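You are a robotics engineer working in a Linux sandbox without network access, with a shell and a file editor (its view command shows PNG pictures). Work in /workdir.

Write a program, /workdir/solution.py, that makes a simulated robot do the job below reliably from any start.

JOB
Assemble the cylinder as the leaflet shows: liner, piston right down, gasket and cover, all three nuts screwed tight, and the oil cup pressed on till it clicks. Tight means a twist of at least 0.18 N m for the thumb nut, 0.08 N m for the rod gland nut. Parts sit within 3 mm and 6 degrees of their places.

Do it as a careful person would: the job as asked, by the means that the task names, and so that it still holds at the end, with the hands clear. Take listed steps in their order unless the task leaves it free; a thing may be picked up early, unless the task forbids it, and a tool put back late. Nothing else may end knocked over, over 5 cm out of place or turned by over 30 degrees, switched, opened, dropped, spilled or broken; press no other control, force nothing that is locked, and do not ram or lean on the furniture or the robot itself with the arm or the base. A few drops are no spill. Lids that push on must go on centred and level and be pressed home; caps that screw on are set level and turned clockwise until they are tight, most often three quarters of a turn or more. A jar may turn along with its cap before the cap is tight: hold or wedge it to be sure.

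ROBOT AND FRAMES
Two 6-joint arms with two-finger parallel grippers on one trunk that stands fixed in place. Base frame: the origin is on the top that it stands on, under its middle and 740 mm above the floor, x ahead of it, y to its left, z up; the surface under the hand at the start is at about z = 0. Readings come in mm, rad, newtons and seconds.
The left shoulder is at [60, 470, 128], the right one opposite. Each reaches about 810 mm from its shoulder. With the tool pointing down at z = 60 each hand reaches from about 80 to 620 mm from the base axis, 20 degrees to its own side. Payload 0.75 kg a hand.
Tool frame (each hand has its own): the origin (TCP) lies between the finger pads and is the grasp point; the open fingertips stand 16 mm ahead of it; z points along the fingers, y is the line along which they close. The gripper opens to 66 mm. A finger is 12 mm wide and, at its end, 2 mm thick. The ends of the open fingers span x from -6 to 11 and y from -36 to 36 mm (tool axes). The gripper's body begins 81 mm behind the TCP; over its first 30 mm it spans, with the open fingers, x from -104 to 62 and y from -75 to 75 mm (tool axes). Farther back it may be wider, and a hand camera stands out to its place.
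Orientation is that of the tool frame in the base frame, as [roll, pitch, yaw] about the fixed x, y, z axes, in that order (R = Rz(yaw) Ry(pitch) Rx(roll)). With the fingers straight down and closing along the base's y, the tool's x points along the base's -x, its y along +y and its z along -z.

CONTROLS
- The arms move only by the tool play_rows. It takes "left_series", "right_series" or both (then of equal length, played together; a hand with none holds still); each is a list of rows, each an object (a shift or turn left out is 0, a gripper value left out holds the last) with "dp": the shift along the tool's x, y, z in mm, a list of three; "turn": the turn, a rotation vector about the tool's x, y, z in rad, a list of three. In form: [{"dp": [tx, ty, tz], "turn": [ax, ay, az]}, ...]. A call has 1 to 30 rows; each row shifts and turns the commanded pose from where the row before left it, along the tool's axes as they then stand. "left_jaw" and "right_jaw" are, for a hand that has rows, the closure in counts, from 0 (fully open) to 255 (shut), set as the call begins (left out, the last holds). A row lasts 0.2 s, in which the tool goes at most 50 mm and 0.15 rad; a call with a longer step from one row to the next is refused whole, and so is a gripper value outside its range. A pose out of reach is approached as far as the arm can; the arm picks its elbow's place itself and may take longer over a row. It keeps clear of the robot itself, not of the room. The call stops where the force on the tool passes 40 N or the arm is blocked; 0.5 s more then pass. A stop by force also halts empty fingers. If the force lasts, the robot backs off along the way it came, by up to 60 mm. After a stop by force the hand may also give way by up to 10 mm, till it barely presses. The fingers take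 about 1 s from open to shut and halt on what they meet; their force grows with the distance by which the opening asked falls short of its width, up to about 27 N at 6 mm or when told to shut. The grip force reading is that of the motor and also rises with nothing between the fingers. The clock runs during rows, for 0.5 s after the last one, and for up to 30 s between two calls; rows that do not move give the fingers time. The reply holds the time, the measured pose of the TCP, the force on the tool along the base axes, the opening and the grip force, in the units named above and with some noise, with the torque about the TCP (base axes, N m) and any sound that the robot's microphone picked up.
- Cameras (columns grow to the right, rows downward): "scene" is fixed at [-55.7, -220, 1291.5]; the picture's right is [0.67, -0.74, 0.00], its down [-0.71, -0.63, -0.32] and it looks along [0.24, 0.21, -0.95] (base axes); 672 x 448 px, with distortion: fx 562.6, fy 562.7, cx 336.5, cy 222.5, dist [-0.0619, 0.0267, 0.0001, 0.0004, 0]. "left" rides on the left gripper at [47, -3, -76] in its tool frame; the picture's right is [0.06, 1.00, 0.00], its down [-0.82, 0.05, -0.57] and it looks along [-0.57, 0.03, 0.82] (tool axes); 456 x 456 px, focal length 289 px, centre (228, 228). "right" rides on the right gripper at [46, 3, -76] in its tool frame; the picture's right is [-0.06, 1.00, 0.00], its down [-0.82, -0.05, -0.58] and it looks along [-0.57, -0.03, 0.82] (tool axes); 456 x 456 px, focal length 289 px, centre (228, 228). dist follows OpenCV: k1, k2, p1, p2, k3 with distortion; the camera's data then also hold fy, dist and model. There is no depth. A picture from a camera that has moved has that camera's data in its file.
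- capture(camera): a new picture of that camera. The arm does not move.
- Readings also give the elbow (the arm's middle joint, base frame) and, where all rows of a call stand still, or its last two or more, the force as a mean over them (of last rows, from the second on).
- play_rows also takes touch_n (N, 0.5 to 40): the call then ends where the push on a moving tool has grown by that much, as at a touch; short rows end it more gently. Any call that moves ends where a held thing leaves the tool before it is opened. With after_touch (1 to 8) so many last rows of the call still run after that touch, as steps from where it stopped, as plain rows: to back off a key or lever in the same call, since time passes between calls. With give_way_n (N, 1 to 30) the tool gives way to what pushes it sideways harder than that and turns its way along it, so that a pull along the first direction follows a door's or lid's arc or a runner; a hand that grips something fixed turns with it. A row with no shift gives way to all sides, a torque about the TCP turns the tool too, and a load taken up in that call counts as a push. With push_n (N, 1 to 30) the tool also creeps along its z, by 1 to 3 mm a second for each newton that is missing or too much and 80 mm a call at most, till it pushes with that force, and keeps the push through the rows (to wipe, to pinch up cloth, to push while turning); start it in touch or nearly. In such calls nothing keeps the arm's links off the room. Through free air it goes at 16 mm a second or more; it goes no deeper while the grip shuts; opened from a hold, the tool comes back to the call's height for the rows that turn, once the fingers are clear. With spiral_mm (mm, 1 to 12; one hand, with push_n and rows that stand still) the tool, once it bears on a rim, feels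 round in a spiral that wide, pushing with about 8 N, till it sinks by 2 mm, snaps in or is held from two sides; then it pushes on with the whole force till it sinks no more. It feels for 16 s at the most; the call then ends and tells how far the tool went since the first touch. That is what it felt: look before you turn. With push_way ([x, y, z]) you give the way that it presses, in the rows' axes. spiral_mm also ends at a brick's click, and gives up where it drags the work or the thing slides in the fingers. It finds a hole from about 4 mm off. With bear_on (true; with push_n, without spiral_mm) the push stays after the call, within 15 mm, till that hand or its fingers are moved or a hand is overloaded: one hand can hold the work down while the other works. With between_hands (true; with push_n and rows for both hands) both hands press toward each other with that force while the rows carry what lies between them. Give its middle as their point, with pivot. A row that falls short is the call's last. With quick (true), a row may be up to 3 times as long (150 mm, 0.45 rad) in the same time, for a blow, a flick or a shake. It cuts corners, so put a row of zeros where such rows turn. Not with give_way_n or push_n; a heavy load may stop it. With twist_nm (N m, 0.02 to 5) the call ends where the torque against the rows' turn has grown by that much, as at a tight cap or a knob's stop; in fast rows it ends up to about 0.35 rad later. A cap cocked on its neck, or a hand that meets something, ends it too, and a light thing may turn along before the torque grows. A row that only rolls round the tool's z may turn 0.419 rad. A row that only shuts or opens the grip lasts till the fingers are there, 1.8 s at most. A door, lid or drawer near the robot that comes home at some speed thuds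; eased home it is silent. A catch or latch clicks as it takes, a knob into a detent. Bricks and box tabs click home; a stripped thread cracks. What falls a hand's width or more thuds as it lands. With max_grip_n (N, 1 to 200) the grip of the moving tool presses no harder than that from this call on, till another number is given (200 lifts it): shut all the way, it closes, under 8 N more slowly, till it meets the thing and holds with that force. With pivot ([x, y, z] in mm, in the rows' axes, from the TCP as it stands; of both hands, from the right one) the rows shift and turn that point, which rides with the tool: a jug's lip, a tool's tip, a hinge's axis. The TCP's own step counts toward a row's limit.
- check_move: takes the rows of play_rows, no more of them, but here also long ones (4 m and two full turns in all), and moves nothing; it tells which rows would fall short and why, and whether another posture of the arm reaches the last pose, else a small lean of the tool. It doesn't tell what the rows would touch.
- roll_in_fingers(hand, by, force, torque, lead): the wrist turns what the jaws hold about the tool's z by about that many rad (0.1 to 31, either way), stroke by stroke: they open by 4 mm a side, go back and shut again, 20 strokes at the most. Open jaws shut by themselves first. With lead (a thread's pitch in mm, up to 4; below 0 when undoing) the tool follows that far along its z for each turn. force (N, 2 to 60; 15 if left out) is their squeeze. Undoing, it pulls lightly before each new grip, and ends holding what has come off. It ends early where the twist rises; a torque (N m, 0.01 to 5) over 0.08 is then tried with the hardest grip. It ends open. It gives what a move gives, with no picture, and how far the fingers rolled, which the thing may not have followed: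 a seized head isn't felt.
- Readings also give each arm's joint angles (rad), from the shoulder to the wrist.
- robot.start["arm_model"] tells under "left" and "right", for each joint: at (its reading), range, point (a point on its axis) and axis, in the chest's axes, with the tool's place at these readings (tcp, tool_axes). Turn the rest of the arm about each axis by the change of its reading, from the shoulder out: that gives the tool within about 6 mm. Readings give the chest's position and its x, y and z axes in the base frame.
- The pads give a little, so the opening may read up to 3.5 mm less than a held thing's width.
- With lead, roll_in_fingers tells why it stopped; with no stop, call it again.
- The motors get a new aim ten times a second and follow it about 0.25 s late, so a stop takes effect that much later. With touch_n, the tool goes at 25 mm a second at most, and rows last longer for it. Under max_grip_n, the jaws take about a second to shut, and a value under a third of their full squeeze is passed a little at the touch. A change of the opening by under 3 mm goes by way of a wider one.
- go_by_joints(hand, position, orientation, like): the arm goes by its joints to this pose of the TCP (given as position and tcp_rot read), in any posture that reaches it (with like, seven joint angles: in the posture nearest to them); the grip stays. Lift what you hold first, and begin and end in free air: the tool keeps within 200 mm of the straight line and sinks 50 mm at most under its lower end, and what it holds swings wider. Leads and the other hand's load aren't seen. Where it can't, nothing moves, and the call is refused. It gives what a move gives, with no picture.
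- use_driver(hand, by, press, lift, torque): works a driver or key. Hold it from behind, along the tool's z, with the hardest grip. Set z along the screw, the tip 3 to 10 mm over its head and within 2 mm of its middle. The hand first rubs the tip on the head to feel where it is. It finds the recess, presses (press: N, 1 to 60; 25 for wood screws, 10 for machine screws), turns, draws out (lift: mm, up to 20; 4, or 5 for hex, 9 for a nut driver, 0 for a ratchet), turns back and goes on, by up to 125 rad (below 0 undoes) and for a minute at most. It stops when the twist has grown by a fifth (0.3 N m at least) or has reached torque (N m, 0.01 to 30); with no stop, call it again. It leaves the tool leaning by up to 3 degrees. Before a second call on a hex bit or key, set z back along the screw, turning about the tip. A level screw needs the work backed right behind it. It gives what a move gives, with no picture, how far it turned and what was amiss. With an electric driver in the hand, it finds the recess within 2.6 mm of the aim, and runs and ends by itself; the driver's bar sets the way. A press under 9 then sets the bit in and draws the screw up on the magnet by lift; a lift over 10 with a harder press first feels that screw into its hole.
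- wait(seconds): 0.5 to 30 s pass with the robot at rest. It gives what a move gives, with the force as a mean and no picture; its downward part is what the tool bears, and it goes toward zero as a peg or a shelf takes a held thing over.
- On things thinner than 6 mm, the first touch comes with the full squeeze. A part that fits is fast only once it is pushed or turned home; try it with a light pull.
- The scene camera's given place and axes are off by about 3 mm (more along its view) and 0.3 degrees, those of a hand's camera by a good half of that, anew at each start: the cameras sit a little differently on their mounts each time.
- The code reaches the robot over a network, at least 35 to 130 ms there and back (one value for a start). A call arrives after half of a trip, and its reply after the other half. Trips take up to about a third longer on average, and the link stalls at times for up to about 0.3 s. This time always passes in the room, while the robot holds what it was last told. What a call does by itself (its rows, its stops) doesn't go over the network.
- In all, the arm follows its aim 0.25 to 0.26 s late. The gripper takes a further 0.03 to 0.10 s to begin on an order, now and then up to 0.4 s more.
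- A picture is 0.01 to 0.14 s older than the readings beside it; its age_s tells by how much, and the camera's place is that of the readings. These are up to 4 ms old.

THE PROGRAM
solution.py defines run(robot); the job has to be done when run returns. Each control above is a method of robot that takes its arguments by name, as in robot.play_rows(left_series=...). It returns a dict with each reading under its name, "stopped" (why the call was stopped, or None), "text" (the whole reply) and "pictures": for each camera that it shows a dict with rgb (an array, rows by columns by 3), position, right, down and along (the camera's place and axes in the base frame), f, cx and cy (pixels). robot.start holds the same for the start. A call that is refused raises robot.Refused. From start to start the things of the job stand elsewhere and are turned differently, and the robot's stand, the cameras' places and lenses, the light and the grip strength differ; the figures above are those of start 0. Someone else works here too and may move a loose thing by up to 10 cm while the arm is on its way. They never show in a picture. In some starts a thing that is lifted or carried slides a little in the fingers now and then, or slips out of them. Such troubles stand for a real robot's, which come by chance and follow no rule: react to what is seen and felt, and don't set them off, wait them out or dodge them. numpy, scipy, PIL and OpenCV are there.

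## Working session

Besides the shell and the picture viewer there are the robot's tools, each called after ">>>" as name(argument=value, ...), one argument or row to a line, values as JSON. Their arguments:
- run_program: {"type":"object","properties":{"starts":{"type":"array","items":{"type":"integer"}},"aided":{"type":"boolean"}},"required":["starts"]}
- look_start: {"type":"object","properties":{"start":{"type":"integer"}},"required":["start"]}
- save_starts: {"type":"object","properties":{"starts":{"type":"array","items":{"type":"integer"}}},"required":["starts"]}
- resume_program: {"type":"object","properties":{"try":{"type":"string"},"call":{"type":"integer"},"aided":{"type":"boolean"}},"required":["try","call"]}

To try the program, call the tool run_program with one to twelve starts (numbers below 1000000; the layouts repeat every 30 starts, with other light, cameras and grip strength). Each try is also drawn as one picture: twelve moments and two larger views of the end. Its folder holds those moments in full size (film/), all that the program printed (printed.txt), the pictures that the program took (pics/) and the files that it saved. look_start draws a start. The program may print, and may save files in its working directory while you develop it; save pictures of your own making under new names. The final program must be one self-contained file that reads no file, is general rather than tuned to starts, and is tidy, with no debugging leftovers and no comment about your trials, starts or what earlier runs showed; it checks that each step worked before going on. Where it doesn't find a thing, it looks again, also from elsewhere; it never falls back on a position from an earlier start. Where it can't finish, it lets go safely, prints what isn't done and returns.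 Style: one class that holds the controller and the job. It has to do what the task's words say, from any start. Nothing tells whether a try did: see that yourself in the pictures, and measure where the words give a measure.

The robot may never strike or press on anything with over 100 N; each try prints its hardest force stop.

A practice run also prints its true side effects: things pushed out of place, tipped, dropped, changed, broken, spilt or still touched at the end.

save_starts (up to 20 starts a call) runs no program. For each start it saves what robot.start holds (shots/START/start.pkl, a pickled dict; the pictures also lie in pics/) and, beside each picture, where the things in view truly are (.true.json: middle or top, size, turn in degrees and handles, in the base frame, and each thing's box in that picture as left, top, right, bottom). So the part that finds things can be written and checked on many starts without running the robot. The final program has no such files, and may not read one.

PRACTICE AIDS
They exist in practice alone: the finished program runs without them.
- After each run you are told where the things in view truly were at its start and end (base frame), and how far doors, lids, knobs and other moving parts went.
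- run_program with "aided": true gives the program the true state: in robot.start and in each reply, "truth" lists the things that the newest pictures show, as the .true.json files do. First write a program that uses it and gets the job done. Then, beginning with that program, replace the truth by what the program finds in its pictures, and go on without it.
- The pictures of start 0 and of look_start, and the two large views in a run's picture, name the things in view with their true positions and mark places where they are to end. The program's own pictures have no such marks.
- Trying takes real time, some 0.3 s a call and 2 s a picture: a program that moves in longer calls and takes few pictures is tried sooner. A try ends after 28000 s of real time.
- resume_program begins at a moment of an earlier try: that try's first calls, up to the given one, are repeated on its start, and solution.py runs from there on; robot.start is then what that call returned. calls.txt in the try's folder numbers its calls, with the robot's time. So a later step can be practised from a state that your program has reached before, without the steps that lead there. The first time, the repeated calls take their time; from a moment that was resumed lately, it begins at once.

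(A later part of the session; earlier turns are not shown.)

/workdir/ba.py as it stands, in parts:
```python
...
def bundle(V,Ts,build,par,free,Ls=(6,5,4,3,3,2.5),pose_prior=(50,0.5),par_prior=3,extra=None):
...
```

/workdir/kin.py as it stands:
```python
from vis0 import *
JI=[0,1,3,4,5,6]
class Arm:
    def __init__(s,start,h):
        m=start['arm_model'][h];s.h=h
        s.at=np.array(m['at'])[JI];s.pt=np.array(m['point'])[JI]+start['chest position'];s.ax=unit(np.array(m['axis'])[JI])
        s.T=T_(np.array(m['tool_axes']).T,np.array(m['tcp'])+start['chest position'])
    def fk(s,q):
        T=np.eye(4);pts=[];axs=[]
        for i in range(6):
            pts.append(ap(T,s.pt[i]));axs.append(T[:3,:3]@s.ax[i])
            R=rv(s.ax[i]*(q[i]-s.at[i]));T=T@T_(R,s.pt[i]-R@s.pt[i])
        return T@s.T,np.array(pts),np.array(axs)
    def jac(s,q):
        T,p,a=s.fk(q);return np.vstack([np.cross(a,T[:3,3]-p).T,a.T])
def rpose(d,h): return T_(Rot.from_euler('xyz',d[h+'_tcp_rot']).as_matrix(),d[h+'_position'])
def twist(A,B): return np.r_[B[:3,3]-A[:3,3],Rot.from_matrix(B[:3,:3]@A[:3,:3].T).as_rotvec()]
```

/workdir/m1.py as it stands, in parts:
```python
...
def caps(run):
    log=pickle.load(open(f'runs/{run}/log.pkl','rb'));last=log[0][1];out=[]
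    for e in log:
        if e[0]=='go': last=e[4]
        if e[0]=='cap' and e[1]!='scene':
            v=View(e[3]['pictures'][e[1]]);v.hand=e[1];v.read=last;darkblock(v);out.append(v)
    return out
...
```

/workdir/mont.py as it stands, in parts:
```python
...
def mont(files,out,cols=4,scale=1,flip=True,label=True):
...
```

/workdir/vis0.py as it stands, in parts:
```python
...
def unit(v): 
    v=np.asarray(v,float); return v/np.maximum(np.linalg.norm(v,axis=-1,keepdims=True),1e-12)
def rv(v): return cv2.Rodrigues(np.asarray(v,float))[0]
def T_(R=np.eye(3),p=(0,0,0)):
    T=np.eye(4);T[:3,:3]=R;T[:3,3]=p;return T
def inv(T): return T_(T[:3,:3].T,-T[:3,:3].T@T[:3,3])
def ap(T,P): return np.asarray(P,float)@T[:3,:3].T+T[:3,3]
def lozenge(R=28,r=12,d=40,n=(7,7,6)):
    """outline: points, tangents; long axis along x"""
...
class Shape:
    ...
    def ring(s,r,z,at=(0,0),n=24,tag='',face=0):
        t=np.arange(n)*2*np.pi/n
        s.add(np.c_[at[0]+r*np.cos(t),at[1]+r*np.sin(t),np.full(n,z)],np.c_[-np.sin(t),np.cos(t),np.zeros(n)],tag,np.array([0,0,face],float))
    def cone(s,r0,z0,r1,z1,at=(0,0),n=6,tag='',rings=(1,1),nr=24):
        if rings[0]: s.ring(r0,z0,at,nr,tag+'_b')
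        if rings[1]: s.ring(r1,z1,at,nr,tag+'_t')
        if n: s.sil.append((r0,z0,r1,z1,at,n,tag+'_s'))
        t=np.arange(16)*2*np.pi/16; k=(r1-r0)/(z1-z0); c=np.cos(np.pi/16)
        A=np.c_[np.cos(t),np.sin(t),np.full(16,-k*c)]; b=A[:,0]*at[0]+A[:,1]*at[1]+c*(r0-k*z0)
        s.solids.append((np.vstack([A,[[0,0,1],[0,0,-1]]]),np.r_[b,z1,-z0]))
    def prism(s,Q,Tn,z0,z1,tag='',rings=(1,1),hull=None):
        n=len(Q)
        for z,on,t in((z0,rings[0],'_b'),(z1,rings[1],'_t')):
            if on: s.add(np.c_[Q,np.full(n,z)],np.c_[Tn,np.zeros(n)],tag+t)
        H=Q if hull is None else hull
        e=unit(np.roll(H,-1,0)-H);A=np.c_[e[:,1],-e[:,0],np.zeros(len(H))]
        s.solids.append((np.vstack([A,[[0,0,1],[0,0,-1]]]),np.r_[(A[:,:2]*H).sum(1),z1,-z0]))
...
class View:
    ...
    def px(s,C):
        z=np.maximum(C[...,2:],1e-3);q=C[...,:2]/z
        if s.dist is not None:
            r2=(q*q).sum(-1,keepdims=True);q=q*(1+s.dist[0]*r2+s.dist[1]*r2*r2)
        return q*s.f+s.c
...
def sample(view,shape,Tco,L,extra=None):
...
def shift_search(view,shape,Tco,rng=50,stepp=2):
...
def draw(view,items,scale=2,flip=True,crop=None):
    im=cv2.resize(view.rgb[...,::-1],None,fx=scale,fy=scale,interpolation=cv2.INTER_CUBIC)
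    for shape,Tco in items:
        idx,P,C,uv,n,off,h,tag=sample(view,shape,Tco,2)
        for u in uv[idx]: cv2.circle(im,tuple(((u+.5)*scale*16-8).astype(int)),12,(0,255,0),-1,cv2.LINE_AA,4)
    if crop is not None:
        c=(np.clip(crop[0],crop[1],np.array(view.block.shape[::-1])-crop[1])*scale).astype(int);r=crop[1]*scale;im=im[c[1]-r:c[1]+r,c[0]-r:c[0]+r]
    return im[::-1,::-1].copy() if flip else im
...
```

View /workdir/v/m.png

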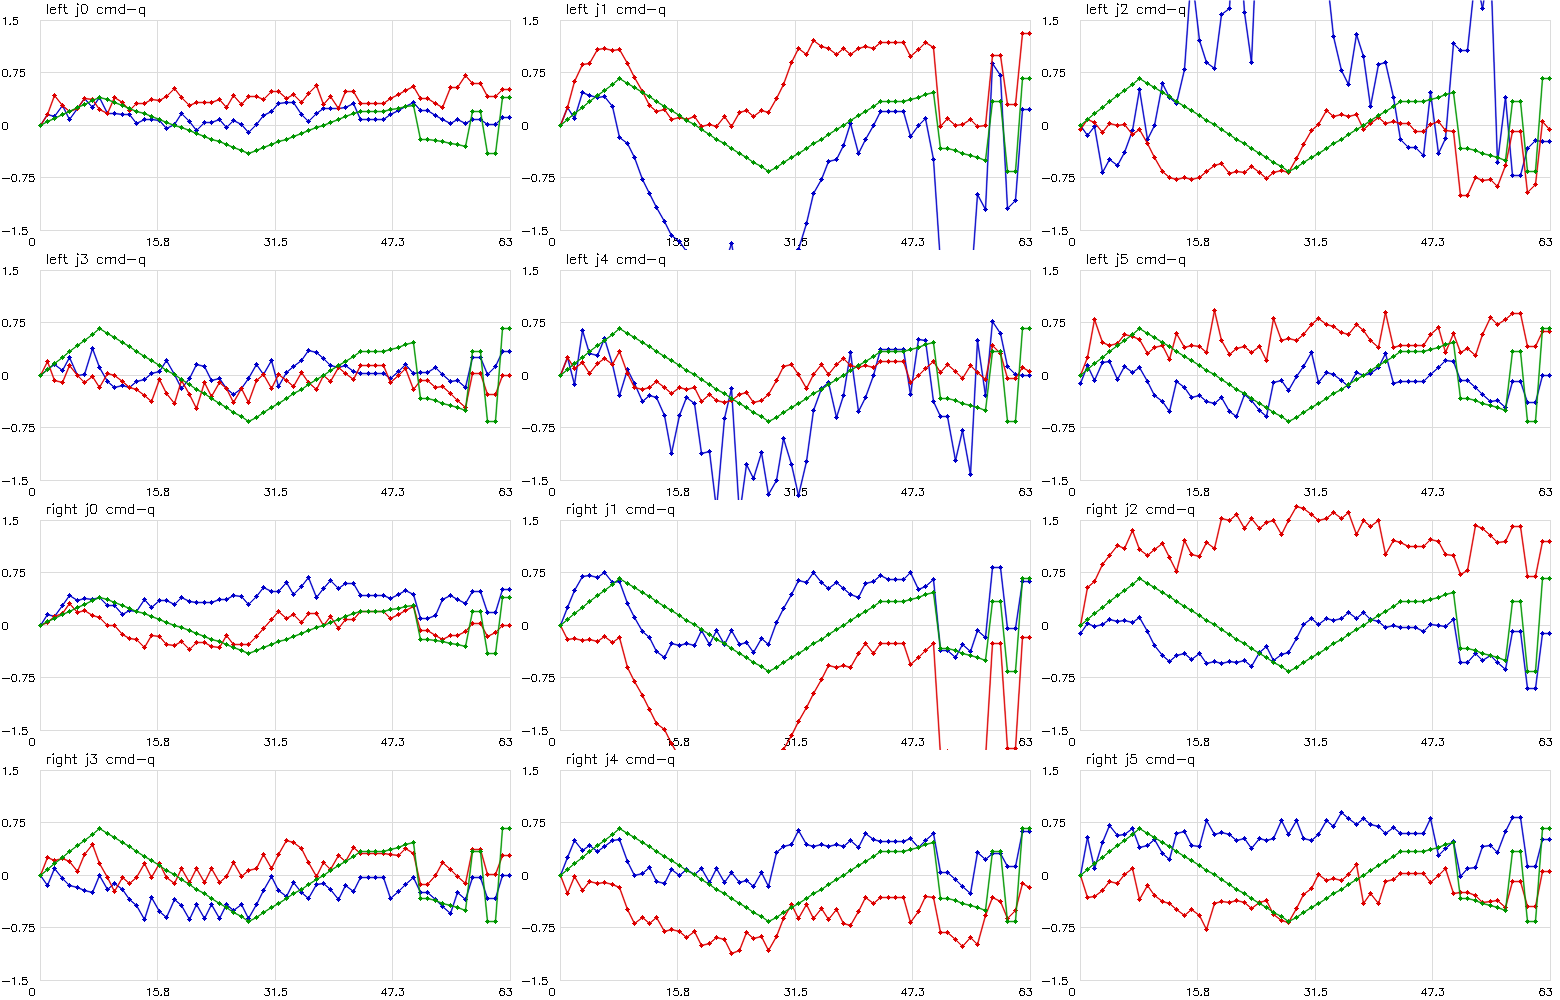

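```bash
cd /workdir && cat > m9.py <<'E'
from m1 import *
from kin import *
from ba import *
Z={'left':np.array([-0.9,-0.27,0.42,2.81,-0.82,1.72,-3.35,1.12,1.3,-0.21,-0.07,-0.01]),'right':np.array([0.6,0.27,-0.01,-2.37,-0.19,-0.2,0.86,1.69,-1.23,0.13,0.26,0])}
def calibrated(run):
    V=caps(run);st=pickle.load(open(f'runs/{run}/log.pkl','rb'))[0][1]
    for v in V:
        h=v.hand;A=Arm(st,h);z=Z[h];q=np.array(v.read[h+'_joint angles'])[JI];Tr=rpose(v.read,h)
        v.T=A.fk(q+np.radians(z[:6]))[0]@inv(A.fk(q)[0])@Tr@T_(rv(np.radians(z[9:12])),z[6:9])@inv(Tr)@v.T0;v.M=inv(Tr)@v.T0
    return V
def gasket(p):
    s=Shape();s.prism(*lozenge(p['R'],p['r'],40),p['z0'],2,'g');s.ring(p['hr'],2,n=32,tag='hole',face=1)
    for a in(-40,40): s.ring(p['sr'],2,(a,0),10,'sh',1)
    return s
def cover(p):
    s=Shape();s.prism(*lozenge(p['R'],p['r'],40),0,p['t'],'g');s.ring(p['hr'],p['top'],n=12,tag='hole',face=1)
    s.cone(p['br'],p['t'],p['br'],p['bz'],n=3,tag='boss');s.cone(p['tr'],p['bz'],p['tr'],p['top'],n=3,tag='thr',nr=16)
    for a in(-40,40): s.ring(p['sr'],p['t'],(a,0),10,'sh',1)
    return s
def liner(p):
    s=Shape();s.cone(p['R'],0,p['R'],p['h'],n=14,tag='l',nr=36);s.ring(p['hr'],p['h'],n=32,tag='hole',face=1);return s
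def piston(p):
    s=Shape();s.cone(p['R'],0,p['R'],p['h'],n=4,tag='head',nr=32);s.cone(p['r'],p['h'],p['r'],p['z1'],n=24,tag='rod',rings=(1,0),nr=10);s.cone(p['r'],p['z1'],p['r2'],p['top'],n=1,tag='tip',rings=(0,1),nr=8);return s
def thumb(p):
    s=Shape();s.cone(p['r'],0,p['r'],p['z'],n=3,tag='stem',rings=(1,0));s.cone(p['R'],p['z'],p['R'],p['top'],n=5,tag='head',nr=32);s.ring(p['hr'],p['top'],n=12,tag='hole',face=1);return s
def gland(p):
    s=Shape();s.cone(p['R'],0,p['R'],p['top'],n=5,tag='head',nr=32);s.ring(p['hr'],p['top'],n=12,tag='hole',face=1);return s
def cup(p):
    s=Shape();s.cone(p['r'],0,p['r'],p['z1'],n=4,tag='stem',rings=(1,0));s.cone(p['r'],p['z1'],p['R'],p['z2'],n=2,tag='taper',rings=(0,1));s.cone(p['R'],p['z2'],p['R'],p['z3'],n=5,tag='body',rings=(0,0));s.cone(p['R2'],p['z3'],p['R2'],p['z4'],n=0,tag='cap',rings=(0,1));s.cone(p['R2'],p['z4'],3,31,n=2,tag='dome',rings=(0,0));return s
if __name__=='__main__':
  V=calibrated('005_start0');ims=[]
  for name,b,par,pos,yaw,ids in(('gasket',gasket,dict(R=28,r=12,z0=0,hr=16,sr=3.6),(245,215,21),90,[0,1,2,3,4]),
    ('cover',cover,dict(R=28,r=12,t=7,hr=4.5,top=25,br=11,bz=17,tr=8,sr=3.7),(378,234,9),94,[1,3,5,6,7,8,9]),
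    ('liner',liner,dict(R=19,h=56,hr=16),(275,88,9),0,[3,4,10,11,12]),
    ('piston',piston,dict(R=15,h=14,r=4,z1=97,r2=2,top=100),(435,108,0),0,[13,14,15,7,19]),
    ('thumb',thumb,dict(r=7,z=11,R=13,top=25,hr=3.4),(264,-235,9),0,[16,17,18,19]),
    ('gland',gland,dict(R=12.5,top=15,hr=4.5),(337,-139,9),0,[18,19,20,21]),
    ('cup',cup,dict(r=6.5,z1=10,R=9.3,z2=15,z3=27,z4=29,R2=10),(429,-202,0),0,[16,17,22,23,24,25])):
    W=T_(rv([0,0,np.radians(yaw)]),pos);vs=[V[i] for i in ids];s=b(par)
    if name=='liner':
        for v in vs: v.block&=cv2.dilate((cv2.erode((v.rgb.max(2)<40).astype(np.uint8),np.ones((15,15)))),np.ones((25,25)))>0
    Ts=[shift_search(v,s,inv(v.T)@W,5) for v in vs];print(name)
    par,Ts=bundle(vs,Ts,b,par,list(par),Ls=(4,4,3,3,2.5),pose_prior=(0.15,0.001))
    print(np.array([(v.T@T)[:3,3]-pos for v,T in zip(vs,Ts)]).round(1).tolist())
    k={'gasket':2,'cover':4,'liner':4,'piston':0,'thumb':3,'gland':3,'cup':2}[name]
    sc,r={'gasket':(2,110),'cover':(2,110),'liner':(3,73),'piston':(2,110)}.get(name,(5,44))
    ims.append(draw(vs[k],[(b(par),Ts[k])],sc,crop=(vs[k].px(ap(Ts[k],[0,0,50 if name=='piston' else 28 if name=='liner' else 12])),r)))
  ims.append(draw(vs[4],[(b(par),Ts[4])],5,crop=(vs[4].px(ap(Ts[4],[0,0,12])),44)))
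  mont.mont(ims,'v/m.png',4)
E
python3 m9.py
```

```text
gasket
rms 0.25020653879163113 w 0.9186075870350868
R=28.11(0.02) r=12.09(0.02) z0=1.91(0.03) hr=16.00(0.02) sr=3.40(0.02)
g_b:0.92/0.24 g_t:0.92/0.25 hole:0.93/0.22 sh:0.92/0.32
[[0.1, -0.4, 0.5], [-0.4, -0.7, 0.3], [0.1, -0.8, -0.1], [0.0, -0.2, -0.4], [-0.2, -0.3, 0.1]]
cover
rms 0.38578908441488524 w 0.8702520687189648
R=27.96(0.02) r=12.02(0.02) t=6.67(0.03) hr=4.30(0.03) top=24.77(0.04) br=10.78(0.02) bz=17.06(0.05) tr=7.75(0.02) sr=3.34(0.02)
boss_b:0.86/0.40 boss_s:0.78/0.47 boss_t:0.82/0.39 g_b:0.90/0.31 g_t:0.90/0.32 hole:0.95/0.31 sh:0.94/0.40 thr_b:0.62/0.78 thr_s:0.75/0.51 thr_t:0.86/0.41
[[0.3, -0.9, 0.4], [-0.1, -0.6, 0.3], [0.5, -0.6, 0.3], [-0.1, -0.6, 0.0], [-0.3, -0.3, 0.2], [-0.4, -0.9, 0.4], [-0.1, -0.9, 0.3]]
liner
rms 0.4587195781167417 w 0.8355947660037143
R=18.84(0.02) h=55.43(0.04) hr=16.41(0.02)
hole:0.83/0.46 l_b:0.89/0.40 l_s:0.89/0.40 l_t:0.78/0.53
[[-0.1, -0.2, 0.1], [-0.4, -0.5, 0.3], [0.2, -0.8, 0.4], [4.4, -0.8, 0.3], [-0.0, 0.2, 0.0]]
piston
rms 0.37272689105078044 w 0.8691282612717057
R=14.87(0.02) h=14.22(0.05) r=3.98(0.02) z1=97.65(0.31) r2=3.00(0.06) top=99.48(0.06)
head_b:0.85/0.52 head_s:0.84/0.47 head_t:0.84/0.43 rod_b:0.88/0.28 rod_s:0.90/0.24 tip_s:0.87/0.47 tip_t:0.85/0.42
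[[0.0, -0.9, 0.4], [0.5, -0.8, 0.6], [0.5, -1.2, 0.6], [-0.1, -0.6, 0.7], [0.5, 0.2, 2.2]]
thumb
rms 0.4265862506837661 w 0.8026578713452992
r=7.90(0.05) z=12.20(0.07) R=12.69(0.02) top=24.96(0.05) hr=3.22(0.03)
head_b:0.75/0.50 head_s:0.85/0.53 head_t:0.81/0.39 hole:0.95/0.26 stem_b:0.68/0.52 stem_s:0.59/0.46
[[0.5, 0.5, 0.4], [0.3, 1.2, 0.4], [-0.4, 0.5, -0.2], [0.5, 0.1, 0.4]]
gland
rms 0.30721554914770177 w 0.904590929108998
R=12.12(0.02) top=14.86(0.04) hr=4.30(0.04)
head_b:0.87/0.26 head_s:0.86/0.56 head_t:0.92/0.26 hole:0.95/0.19
[[-0.4, 0.3, 0.0], [0.6, 0.1, 0.9], [-0.2, -0.7, -0.4], [-0.0, 0.2, 0.2]]
cup
rms 0.4447051956215315 w 0.7900589498860269
r=6.81(0.03) z1=8.78(0.23) R=9.38(0.03) z2=12.57(0.08) z3=27.00(1.20) z4=28.81(0.05) R2=9.96(0.02)
body_s:0.89/0.42 cap_t:0.80/0.33 dome_s:0.03/0.26 stem_b:0.83/0.53 stem_s:0.81/0.56 taper_s:0.80/0.40 taper_t:0.70/0.51
[[0.4, 0.2, 0.7], [1.5, 0.9, 5.1], [0.5, -1.0, -0.3], [0.2, -0.8, 0.2], [-0.2, -1.4, -0.7], [-0.6, -1.3, -0.4]]
```

View /workdir/v/m.png

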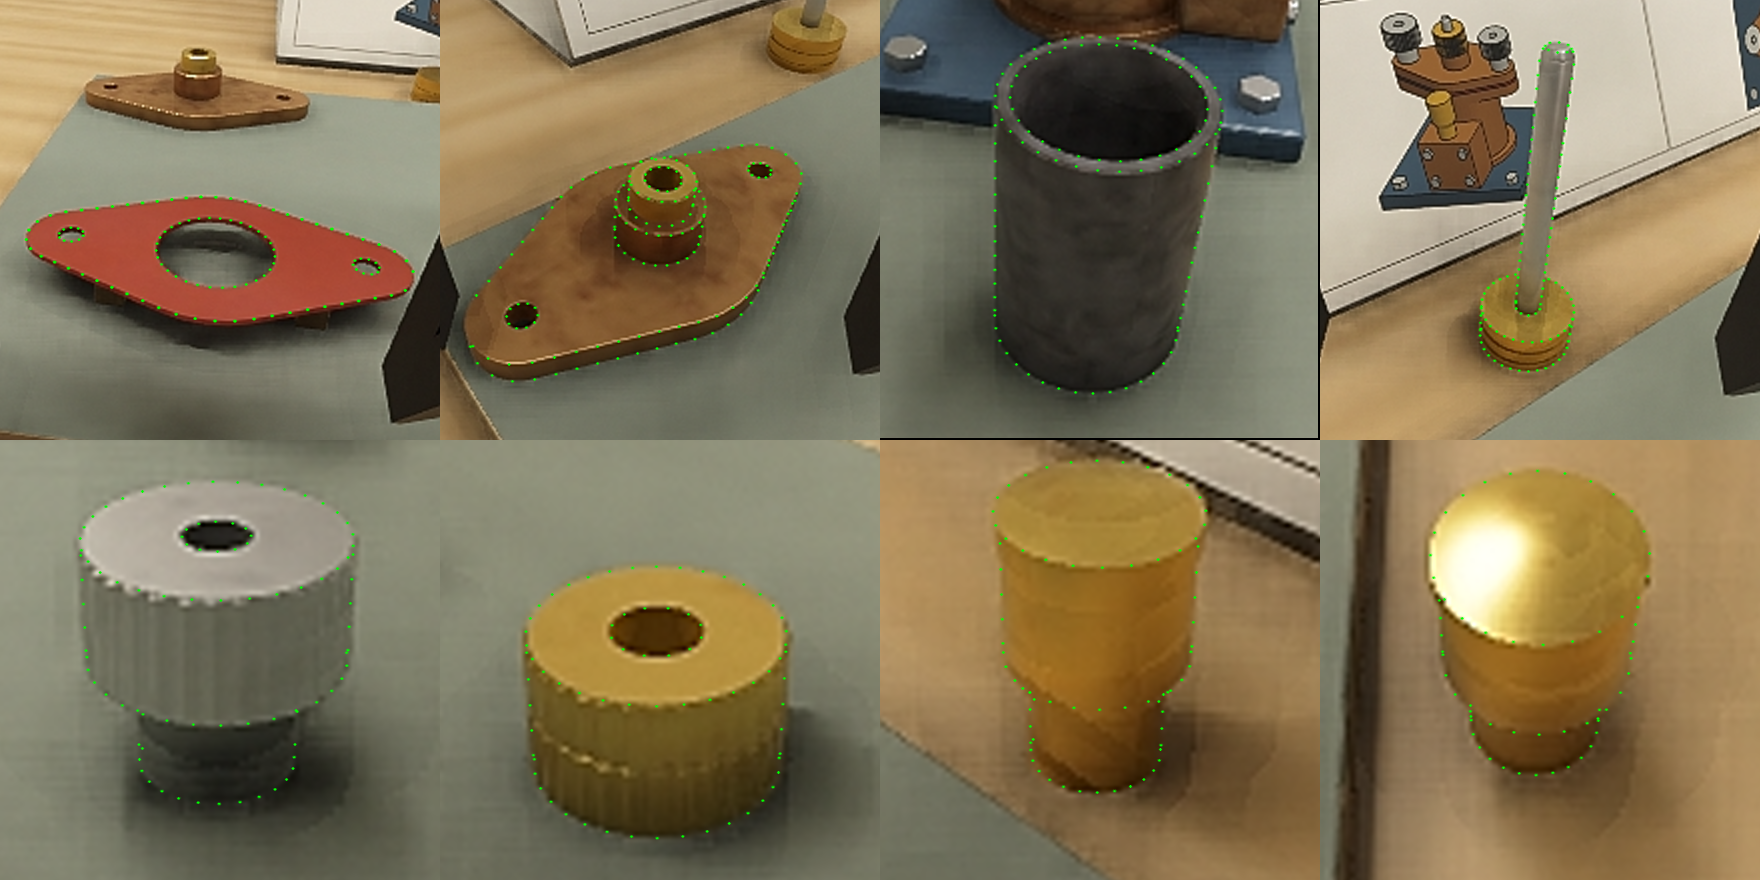

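```bash
cd /workdir && cat > m10.py <<'E'
from m9 import *
V=calibrated('005_start0')[-6:];ims=[]
for v in V:
    g=v.read['right_finger_gap'];im=cv2.resize(v.rgb,None,fx=4,fy=4,interpolation=cv2.INTER_CUBIC)
    d=(im.max(2)<85).astype(np.uint8);d=cv2.morphologyEx(d,cv2.MORPH_OPEN,np.ones((5,5)))
    cs,_=cv2.findContours(d,cv2.RETR_EXTERNAL,cv2.CHAIN_APPROX_NONE)
    for c in cs:
        if cv2.contourArea(c)>3e5:
            p=(cv2.approxPolyDP(c,5,True)[:,0]+.5)/4-.5;p=p[p[:,1]>120]
            print(g,p.round(1).tolist())
    ims.append(np.clip((v.rgb[::-1,::-1,::-1]/255.)**.5*330,0,255).astype(np.uint8))
print(V[0].M)
mont.mont([ims[0],ims[2],ims[3]],'v/m.png',3,1.4)
E
python3 m10.py
```

```text
65.9 [[127.1, 170.9], [-0.4, 209.9], [-0.4, 297.1], [68.9, 245.9], [-0.4, 331.9], [-0.4, 455.4], [41.6, 455.4], [47.9, 444.1], [134.1, 196.9]]
65.9 [[321.1, 160.6], [317.4, 187.6], [348.1, 264.9], [348.4, 273.1], [347.1, 276.1], [344.6, 276.1], [344.9, 282.1], [349.6, 289.6], [355.9, 290.4], [356.9, 288.9], [411.9, 425.1], [411.4, 427.1], [383.9, 427.6], [385.6, 429.6], [396.6, 431.1], [401.9, 430.4], [401.4, 428.1], [403.1, 427.6], [404.4, 430.4], [408.1, 430.6], [416.9, 452.9], [413.4, 453.1], [418.9, 453.4], [418.1, 455.4], [455.4, 455.4], [455.4, 308.9], [420.4, 270.6], [419.1, 261.6], [427.9, 267.1], [426.4, 269.4], [428.4, 272.6], [426.6, 273.9], [432.1, 274.4], [428.1, 268.1], [431.1, 268.1], [455.4, 286.4], [455.4, 163.1], [448.1, 171.9], [448.1, 181.9], [450.6, 187.1], [444.9, 187.4], [418.4, 181.1], [417.6, 153.4], [409.4, 159.1], [409.1, 178.6], [327.9, 160.6]]
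49.9 [[150.4, 169.9], [143.1, 170.6], [-0.4, 219.9], [-0.4, 308.1], [37.1, 302.1], [85.9, 258.6], [27.9, 337.9], [-0.4, 392.9], [-0.4, 455.4], [77.6, 455.4], [85.9, 436.1], [156.1, 195.9]]
49.9 [[416.1, 154.4], [410.6, 157.1], [410.4, 180.9], [407.9, 178.6], [407.9, 188.4], [303.9, 161.9], [297.1, 161.9], [294.6, 188.9], [373.6, 423.9], [373.4, 427.1], [351.1, 426.9], [359.4, 455.4], [384.6, 455.4], [385.4, 453.6], [385.9, 455.4], [455.4, 455.4], [455.4, 362.9], [431.4, 324.1], [394.4, 279.1], [407.4, 289.1], [455.4, 293.4], [455.4, 164.6], [449.1, 172.1], [448.4, 176.1], [450.4, 190.9], [448.6, 196.1], [451.1, 198.9], [431.9, 195.6], [416.1, 190.6]]
35.1 [[172.1, 168.6], [142.9, 177.6], [-0.4, 231.9], [-0.4, 455.4], [112.1, 455.4], [118.9, 436.1], [176.1, 197.1]]
35.1 [[455.4, 163.6], [448.1, 168.6], [446.6, 197.9], [448.4, 198.9], [448.6, 204.4], [443.6, 207.4], [444.6, 210.9], [441.9, 211.1], [416.4, 202.9], [415.9, 154.1], [410.9, 156.1], [409.9, 162.6], [409.1, 159.1], [407.1, 160.6], [406.4, 198.4], [409.6, 199.6], [408.1, 200.4], [280.9, 162.9], [274.6, 162.9], [273.6, 190.1], [334.6, 412.4], [341.9, 437.1], [349.6, 455.4], [455.4, 455.4], [455.4, 214.1], [453.1, 214.4], [455.4, 206.1]]
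19.3 [[195.1, 167.6], [190.1, 167.6], [36.1, 232.9], [-0.4, 232.9], [-0.4, 455.4], [149.1, 455.4], [156.1, 426.4], [198.4, 194.9]]
19.3 [[455.4, 163.6], [448.9, 168.9], [447.9, 181.6], [449.9, 190.1], [448.1, 192.1], [449.1, 204.1], [445.9, 207.1], [446.9, 208.6], [442.6, 211.4], [416.9, 214.6], [415.6, 154.4], [411.9, 155.4], [410.1, 163.4], [409.1, 159.1], [407.1, 160.6], [407.4, 214.1], [410.4, 215.1], [400.4, 216.9], [400.6, 214.6], [382.4, 208.9], [378.6, 205.6], [365.4, 202.9], [255.9, 163.9], [251.1, 164.1], [251.9, 194.9], [298.4, 412.4], [309.9, 455.4], [455.4, 455.4], [455.4, 279.6], [453.4, 280.4], [454.6, 283.1], [453.1, 284.9], [453.4, 282.1], [451.1, 283.6], [448.4, 282.1], [448.6, 284.4], [446.4, 285.6], [436.6, 283.1], [434.1, 285.9], [431.4, 283.4], [430.1, 286.4], [429.1, 283.9], [418.6, 285.4], [418.1, 281.6], [414.9, 281.9], [414.4, 284.4], [409.4, 283.6], [409.1, 285.6], [408.4, 282.1], [402.6, 285.4], [395.6, 282.1], [399.9, 280.1], [402.1, 282.4], [406.1, 278.4], [404.6, 277.1], [405.9, 275.6], [412.1, 279.6], [415.1, 278.4], [418.6, 279.9], [419.9, 278.1], [429.6, 276.6], [437.9, 278.1], [440.9, 276.1], [442.4, 277.9], [450.4, 275.9], [453.4, 277.1], [455.4, 274.9], [455.4, 211.1], [453.9, 210.6], [455.4, 205.9]]
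9.9 [[208.4, 166.9], [203.9, 166.9], [60.1, 231.9], [-0.4, 229.9], [-0.4, 455.4], [170.1, 455.4], [175.1, 432.1], [210.4, 197.9]]
9.9 [[455.4, 165.6], [451.4, 169.6], [450.4, 177.6], [454.1, 178.1], [451.1, 179.4], [449.4, 183.4], [451.1, 190.1], [449.4, 198.1], [451.9, 198.9], [449.9, 203.1], [452.1, 204.1], [449.1, 204.9], [448.9, 209.4], [416.4, 212.6], [415.9, 157.4], [414.4, 154.4], [410.6, 156.6], [410.1, 162.1], [408.1, 160.4], [407.1, 194.6], [409.1, 196.9], [409.9, 190.6], [410.1, 202.6], [408.1, 200.6], [407.6, 212.4], [409.1, 213.4], [371.1, 218.1], [371.6, 215.1], [353.1, 206.4], [243.6, 164.9], [237.9, 164.9], [238.9, 193.6], [277.9, 411.9], [287.9, 455.4], [455.4, 455.4], [455.4, 287.1], [428.9, 290.1], [399.1, 290.4], [385.9, 288.4], [385.1, 286.9], [378.9, 288.6], [375.1, 285.9], [359.6, 285.6], [351.6, 283.4], [352.6, 279.1], [357.4, 281.6], [363.1, 281.4], [367.9, 274.6], [372.6, 278.9], [384.6, 275.1], [388.6, 276.6], [396.1, 274.6], [395.6, 276.6], [399.4, 276.9], [398.6, 274.6], [455.4, 272.6], [455.4, 212.9], [453.1, 212.1], [455.4, 205.9]]
0.3 [[455.4, 165.9], [451.1, 171.1], [450.1, 177.9], [452.4, 178.1], [448.6, 180.9], [451.4, 190.1], [449.1, 195.9], [451.6, 199.4], [449.9, 199.9], [448.1, 208.6], [444.9, 210.4], [445.1, 212.6], [442.6, 213.6], [438.6, 220.9], [433.9, 224.1], [435.4, 237.1], [416.4, 220.4], [415.6, 154.1], [410.6, 156.4], [410.1, 163.4], [408.1, 160.4], [407.1, 163.6], [408.1, 215.6], [390.1, 212.9], [355.6, 216.6], [356.4, 204.6], [354.4, 204.4], [351.9, 216.6], [339.1, 217.9], [326.4, 210.6], [226.1, 165.9], [220.4, 165.6], [219.4, 167.6], [144.1, 203.6], [94.1, 229.9], [28.9, 228.9], [8.9, 235.9], [-0.4, 241.9], [-0.4, 455.4], [198.4, 455.4], [202.1, 434.1], [224.9, 221.4], [242.9, 350.4], [245.1, 349.6], [243.9, 356.9], [246.1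, 356.1], [247.4, 363.6], [245.9, 372.1], [247.9, 384.9], [250.1, 383.9], [252.4, 399.9], [250.9, 407.4], [252.1, 409.4], [252.1, 405.6], [253.4, 407.1], [251.9, 413.4], [253.1, 415.4], [254.1, 413.1], [252.9, 422.4], [255.1, 419.9], [253.9, 432.1], [257.9, 455.4], [455.4, 455.4], [455.4, 288.1], [419.4, 289.9], [378.6, 288.1], [378.1, 289.6], [372.1, 288.6], [368.9, 290.4], [368.1, 287.9], [362.4, 288.9], [359.6, 287.1], [359.1, 281.4], [358.1, 286.6], [357.4, 284.6], [355.4, 287.4], [353.4, 286.1], [355.6, 279.6], [451.6, 270.9], [444.9, 252.4], [455.4, 251.9], [455.4, 226.1], [453.1, 216.6], [455.4, 205.9]]
[[ -0.06  -0.82  -0.57  46.8 ]
 [  1.    -0.05  -0.03   2.4 ]
 [ -0.    -0.57   0.82 -75.96]
 [  0.     0.     0.     1.  ]]
```

View /workdir/v/m.png

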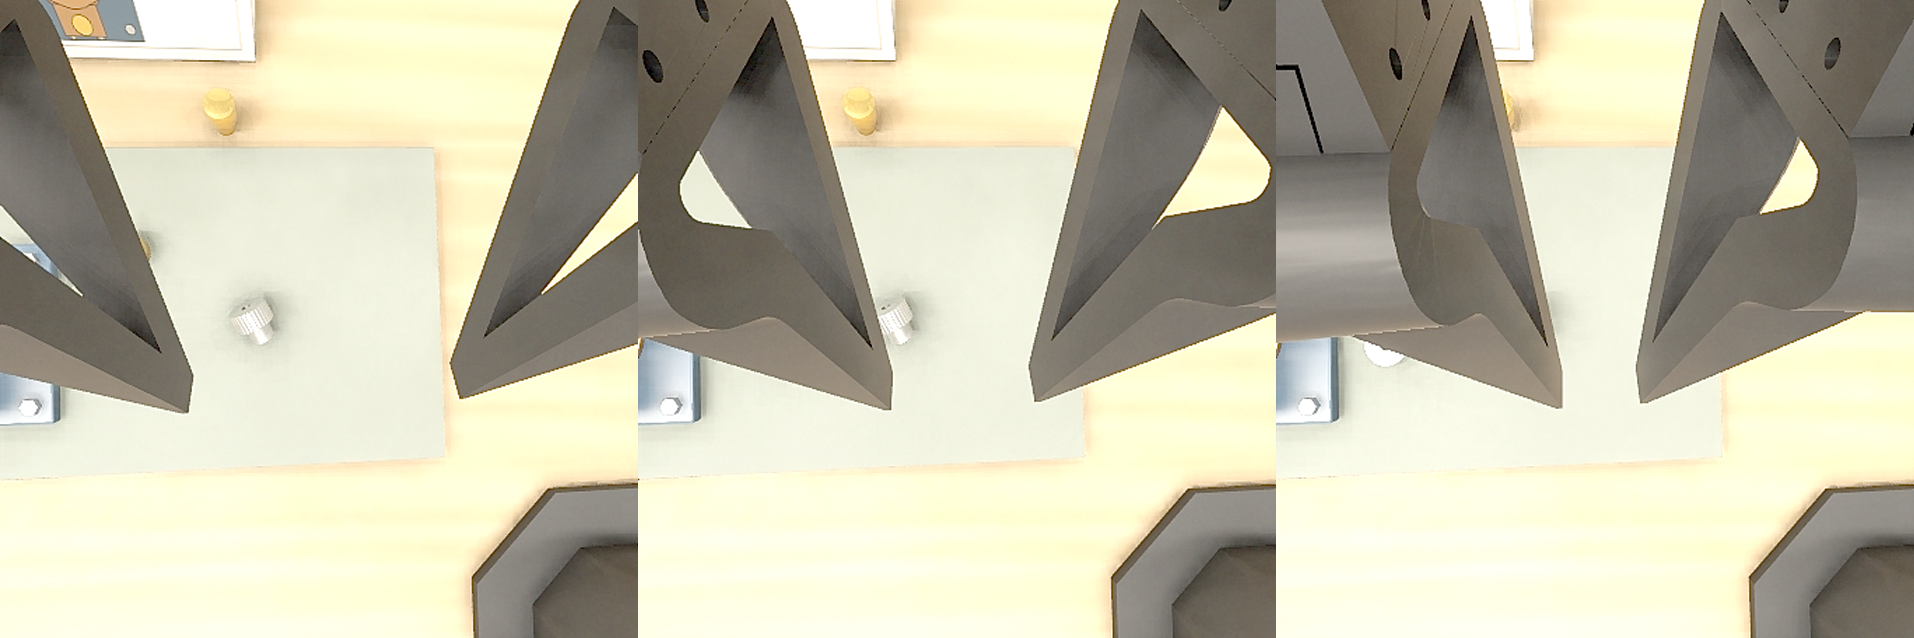

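```bash
cd /workdir && cat > m11.py <<'E'
from m9 import *
V=calibrated('005_start0')[-6:];M=V[0].M;v=V[0]
def tri(obs):
    A=0;b=0
    for g,sg,u in obs:
        d=unit(M[:3,:3]@np.r_[(np.array(u)-v.c)/v.f,1]);o=M[:3,3]-[0,sg*g/2,0];Pm=np.eye(3)-np.outer(d,d);A=A+Pm;b=b+Pm@o
    return np.linalg.solve(A,b)
print('A-',tri([(65.9,-1,(134.1,196.9)),(49.9,-1,(156.1,195.9)),(35.1,-1,(176.1,197.1)),(19.3,-1,(198.4,194.9)),(9.9,-1,(210.4,197.9))]))
print('B-',tri([(65.9,-1,(127.1,170.9)),(49.9,-1,(150.4,169.9)),(35.1,-1,(172.1,168.6)),(19.3,-1,(195.1,167.6)),(9.9,-1,(208.4,166.9))]))
print('B+',tri([(65.9,1,(321.1,160.6)),(49.9,1,(297.1,161.9)),(35.1,1,(274.6,162.9)),(19.3,1,(251.1,164.1)),(9.9,1,(237.9,164.9))]))
print('C-',tri([(65.9,-1,(47.9,444.1)),(49.9,-1,(85.9,436.1)),(35.1,-1,(118.9,436.1)),(19.3,-1,(156.1,426.4)),(9.9,-1,(175.1,432.1))]))
print('D-',tri([(19.3,-1,(36.1,232.9)),(9.9,-1,(60.1,231.9)),(.3,-1,(94.1,229.9))]))
def fingers(p,g):
    s=Shape()
    for sg in(-1,1):
        y=g/2+p['y0']
        A=np.array([p['ax'],sg*y,p['az']]);B=np.array([p['bx'],sg*y,p['bz']]);C=np.array([p['cx'],sg*(y+p['cy']),-40]);E=np.array([p['ex'],sg*(y+p['ey']),p['bz']]);D=np.array([p['dx'],sg*(y+p['dy']),-20])
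        for a,b,n,t in((A,C,30,'far'),(A,B,10,'tip'),(E,D,24,'near')):
            k=np.linspace(.08,.92,n)[:,None] if t!='tip' else np.linspace(.2,.85,n)[:,None];s.add(a+(b-a)*k,np.tile(unit(b-a),(n,1)),t)
    return s
if __name__=='__main__':
  import sys
  from scipy.optimize import least_squares
  P=dict(y0=0,ax=-4.5,az=16,bx=4.5,bz=16,cx=-12,cy=0,ex=4.5,ey=2,dx=12,dy=25)
  for sg in(-1,):
    pass
E
python3 m11.py
```

```text
A- [-2.97 -1.51 16.16]
B- [ 7.77 -1.26 16.19]
B+ [ 7.71 -1.36 16.16]
C- [-24.75  -8.02 -50.42]
D- [ 21.59 -20.17 -38.87]
```

```bash
cd /workdir && cat > m12.py <<'E'
from m9 import *
from scipy.optimize import least_squares
V=calibrated('005_start0')[-6:-1];M=V[0].M
def fingers(p,g):
    s=Shape()
    for sg in(-1,1):
        y=g/2
        A=np.array([p['ax'],sg*y,16]);B=np.array([p['bx'],sg*y,16]);C=np.array([p['cx'],sg*(y+p['cy']),-40]);E=np.array([p['bx'],sg*(y+p['ey']),16]);D=np.array([p['dx'],sg*(y+p['dy']),-20])
        for a,b,n,t in((A,C,30,'far'),(A,B,12,'tip'),(E,D,24,'near')):
            k=np.linspace(.08,.92,n)[:,None] if t!='tip' else np.linspace(.2,.85,n)[:,None];s.add(a+(b-a)*k,np.tile(unit(b-a),(n,1)),t)
    return s
def solve(V,Ms,G,P,free,Ls=(8,5,3,2),d=np.zeros(3)):
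    P=dict(P)
    for L in Ls:
        obs=[]
        for v,M,g in zip(V,Ms,G):
            v.block[:]=False;idx,Pp,C,uv,n,off,h,tag=sample(v,fingers(P,g),inv(T_(p=d)@M),L);obs.append((idx,uv[idx]+n[idx]*off[:,:1],n[idx],h[:,0]>3,tag[idx]))
        def res(z):
            p={**P,**dict(zip(free,z[3:]))}
            return np.concatenate([((v.px(ap(inv(T_(p=z[:3])@M),np.vstack(fingers(p,g).P)[o[0]]))-o[1])*o[2]).sum(1)*o[3] for v,M,g,o in zip(V,Ms,G,obs)]+[z[:3]/(5 if not free else np.array([.01,5,5]))])
        o=least_squares(res,np.r_[d,[P[k] for k in free]],loss='cauchy',f_scale=.4);d=o.x[:3];P.update(zip(free,o.x[3:]))
    return P,d,np.median(abs(o.fun))
P=dict(ax=-3,bx=7.7,cx=-21,cy=0,ey=1.8,dx=17,dy=14)
P,d,r=solve(V,[M]*5,[v.read['right_finger_gap'] for v in V],P,list(P),d=np.array([0,1.35,0]));print({k:round(float(x),2) for k,x in P.items()},d,r)
out=[]
for s in range(30):
    st=pickle.load(open(f'shots/{s}/start.pkl','rb'));row=[]
    for h in('left','right'):
        v=View(st['pictures'][h]);M=inv(rpose(st,h))@v.T0
        _,d,r=solve([v],[M],[st[h+'_finger_gap']],P,[],Ls=(12,6,3,2));row+=[*d,*(M[:3,3]+d),r,st[h+'_finger_gap']]
    out.append(row)
out=np.array(out);print(out[[0,9,1,2,3]]);print(out.mean(0));print(out.std(0));print(out.max(0))
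E
python3 m12.py
```

```text
{'ax': -2.5, 'bx': 7.39, 'cx': -20.72, 'cy': 5.01, 'ey': 1.66, 'dx': 15.41, 'dy': 15.71} [-0.    1.58 -1.2 ] 0.2962780236813079
[[ -5.33   0.73   1.59  41.72  -1.38 -74.48   0.32  66.1    0.06   1.63  -1.34  46.83   4.03 -77.36   0.26  66.  ]
 [  0.94  -0.23  -0.77  46.87  -2.17 -77.2    0.22  66.    -5.59  -0.15   2.04  41.47   3.21 -73.79   0.34  66.1 ]
 [  0.5    2.02  -0.58  47.47  -1.22 -76.72   0.24  66.    -1.     0.27  -0.72  44.92   2.62 -76.83   0.23  66.2 ]
 [ -3.71   2.5    1.11  43.72  -0.81 -75.5    0.23  66.     1.51   0.69  -1.09  47.04   3.42 -76.94   0.24  65.7 ]
 [  1.05  -1.66   0.48  47.03  -3.45 -76.04   0.19  65.8   -3.23   0.33  -0.8   43.91   3.33 -76.78   0.28  66.1 ]]
[ -0.57  -0.1    0.37  45.8   -2.66 -76.02   0.27  66.03  -1.2    0.11  -0.33  45.42   2.91 -76.28   0.26  66.03]
[1.85 1.3  2.08 1.58 1.05 2.08 0.07 0.17 1.54 1.24 2.41 1.43 1.04 2.39 0.07 0.13]
[  2.42   2.5    4.75  48.83  -0.81 -71.53   0.46  66.4    1.51   2.5    3.6   48.21   4.9  -72.25   0.39  66.3 ]
```

```bash
cd /workdir && cat > m13.py <<'E'
from kin import *
import pickle
from scipy.optimize import least_squares
np.set_printoptions(precision=2,suppress=True,linewidth=190)
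D=pickle.load(open('v/D.pkl','rb'))
for run in('006_start0','006_start9'):
  for h in('left','right'):
    d=[x for x in D if x['run']==run and x['h']==h];A=Arm(d[0]['st'],h)
    Q=np.array([x['read'][h+'_joint angles'] for x in d])[:,JI];Tr=[rpose(x['read'],h) for x in d]
    F=[A.fk(q) for q in Q]
    def pred(z,i):
        T,p,a=F[i];reach=np.linalg.norm((p[4]-p[1])[:2])/500-1
        dq=z[:6]+np.r_[0,z[15]*reach,z[16]*reach,0,0,0]
        Tt=A.fk(Q[i]+np.radians(dq))[0]@inv(T)@Tr[i]
        Tt=T_(rv(np.radians([z[19],z[20],0])),z[12:15]+z[17]*unit(p[2]-p[1])+z[18]*unit(p[4]-p[2]))@Tt
        return Tt@T_(rv(np.radians(z[9:12])),z[6:9])@inv(Tr[i])@d[i]['T0']
    def res(z,sd,raw=False):
        r=[]
        for i,x in enumerate(d):
            E=inv(pred(z,i))@x['Tc'];e=np.r_[E[:3,3],Rot.from_matrix(E[:3,:3]).as_rotvec()]
            C=np.linalg.inv(x['H'])*4+np.diag([0.2**2]*3+[0.001**2]*3)
            if raw:
                M=inv(Tr[i])@x['T0'];tw=twist(pred(z,i)@inv(M),x['Tc']@inv(M));r.append(np.r_[tw[:3],np.degrees(tw[3:])])
            else: r.append(np.linalg.solve(np.linalg.cholesky(C),e))
        return np.array(r) if raw else np.r_[np.concatenate(r),z/sd]
    print(run,h)
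    for sd in([5]*6+[5]*3+[2,2,.2]+[.01]*9,[5]*6+[5]*3+[2,2,.2]+[3]*3+[.01]*6,[5]*6+[5]*3+[2,2,.2]+[.01]*3+[1,1]+[.01]*4,[5]*6+[5]*3+[2,2,.2]+[3]*3+[1,1,2,2,.3,.3]):
        o=least_squares(res,np.zeros(21),args=(np.array(sd),),loss='soft_l1',f_scale=2);z=o.x;R=res(z,0,True)
        print('  chi',round(np.sqrt((o.fun**2).mean()),2),'off',z[:6],'mount',z[6:12],z[12:],'med',np.median(abs(R),0))
E
python3 m13.py
```

```text
006_start0 left
  chi 0.77 off [-0.9  -0.27  0.42  2.81 -0.82  1.72] mount [-3.37  1.13  1.32 -0.21 -0.06 -0.01] [-0.    0.   -0.    0.    0.   -0.   -0.   -0.   -0.01] med [0.33 0.3  0.26 0.06 0.06 0.04]
  chi 0.72 off [-0.89 -0.11  0.36  2.81 -0.96  1.72] mount [-3.67  1.25  1.79 -0.18 -0.04 -0.  ] [-0.65  1.12  1.41  0.   -0.    0.   -0.    0.   -0.01] med [0.25 0.18 0.22 0.08 0.08 0.03]
  chi 0.72 off [-0.9  -0.3   0.5   2.81 -0.87  1.72] mount [-3.43  1.19  1.34 -0.2  -0.04 -0.  ] [-0.    0.   -0.    0.33  0.02 -0.   -0.   -0.   -0.  ] med [0.32 0.39 0.24 0.05 0.09 0.03]
  chi 0.59 off [-0.88  0.05  0.51  2.85 -0.97  1.75] mount [-4.02  1.41  2.47 -0.08  0.04 -0.  ] [-0.45  1.98  0.98 -0.23  0.39  1.66  0.67 -0.23 -0.38] med [0.1  0.2  0.2  0.03 0.06 0.02]
006_start0 right
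  chi 1.4 off [ 0.6   0.26 -0.01 -2.36 -0.19 -0.21] mount [ 0.87  1.7  -1.23  0.14  0.26 -0.  ] [ 0.    0.    0.   -0.01 -0.01  0.    0.   -0.01  0.  ] med [0.34 0.44 0.92 0.05 0.06 0.05]
  chi 1.26 off [ 0.6  -0.16  0.53 -2.32 -0.23 -0.21] mount [ 1.2   1.34 -1.12  0.16  0.2  -0.  ] [ 1.69  2.5   0.29 -0.   -0.   -0.   -0.   -0.   -0.  ] med [0.22 0.13 0.19 0.03 0.04 0.04]
  chi 1.24 off [ 0.58  0.24 -0.19 -2.28 -0.12 -0.23] mount [ 0.94  1.58 -1.16  0.24  0.16 -0.  ] [ 0.    0.    0.   -0.44 -0.2   0.    0.   -0.01 -0.  ] med [0.4  0.4  0.41 0.05 0.07 0.05]
  chi 1.07 off [ 0.61  0.07  0.16 -2.26 -0.29 -0.2 ] mount [ 1.31  1.3  -1.66  0.15  0.17 -0.  ] [ 2.11  2.37  2.63  1.08 -1.2  -3.78 -0.05 -0.2   0.04] med [0.21 0.13 0.24 0.03 0.04 0.03]
006_start9 left
  chi 1.3 off [ 1.12  0.9  -0.88 -3.82  1.08 -3.05] mount [ 0.2   0.58 -1.4  -0.05  0.16 -0.  ] [ 0.   -0.    0.   -0.01 -0.01  0.    0.    0.02 -0.  ] med [0.52 0.68 0.53 0.09 0.15 0.08]
  chi 0.84 off [ 1.27  0.53 -0.39 -3.87  1.18 -2.93] mount [ 1.2   0.3  -1.51 -0.12  0.02  0.01] [ 2.8  -2.69 -0.33 -0.   -0.   -0.    0.    0.   -0.01] med [0.34 0.26 0.26 0.05 0.08 0.03]
  chi 1.08 off [ 1.11  1.05 -1.23 -3.8   1.27 -3.07] mount [ 0.52  0.49 -1.3  -0.12  0.07  0.  ] [ 0.   -0.    0.   -0.24 -0.58  0.    0.    0.02 -0.01] med [0.35 0.72 0.37 0.12 0.13 0.07]
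  chi 0.71 off [ 1.2   0.61 -0.57 -3.75  1.1  -3.  ] mount [ 1.14  0.47 -1.24 -0.06 -0.02  0.01] [ 2.68 -1.97  0.71  0.77 -0.96 -2.37  0.85  0.23 -0.14] med [0.21 0.25 0.26 0.02 0.08 0.03]
006_start9 right
  chi 0.85 off [-1.29  0.04 -0.14  2.71  0.96 -1.71] mount [-3.77 -0.13  2.77  0.06 -0.12  0.  ] [ 0.   -0.    0.    0.    0.01 -0.   -0.    0.   -0.  ] med [0.37 0.32 0.46 0.06 0.07 0.07]
  chi 0.52 off [-0.9   0.17 -0.11  2.76  0.77 -1.39] mount [-4.11  0.65  3.19  0.07 -0.07 -0.  ] [ 2.5  -2.56  1.39 -0.    0.    0.    0.   -0.   -0.01] med [0.32 0.13 0.2  0.04 0.08 0.03]
  chi 0.75 off [-1.3  -0.02  0.06  2.68  0.88 -1.72] mount [-3.73  0.08  2.52  0.02 -0.07  0.  ] [ 0.   -0.    0.   -0.05  0.34  0.   -0.    0.   -0.  ] med [0.36 0.3  0.27 0.05 0.08 0.06]
  chi 0.37 off [-0.88  0.38 -0.07  2.9   0.8  -1.36] mount [-4.25  0.56  3.09 -0.   -0.01 -0.  ] [ 3.69 -2.93  1.42 -0.11  0.11  0.46  0.55  0.17 -0.4 ] med [0.1  0.11 0.15 0.02 0.03 0.02]
```

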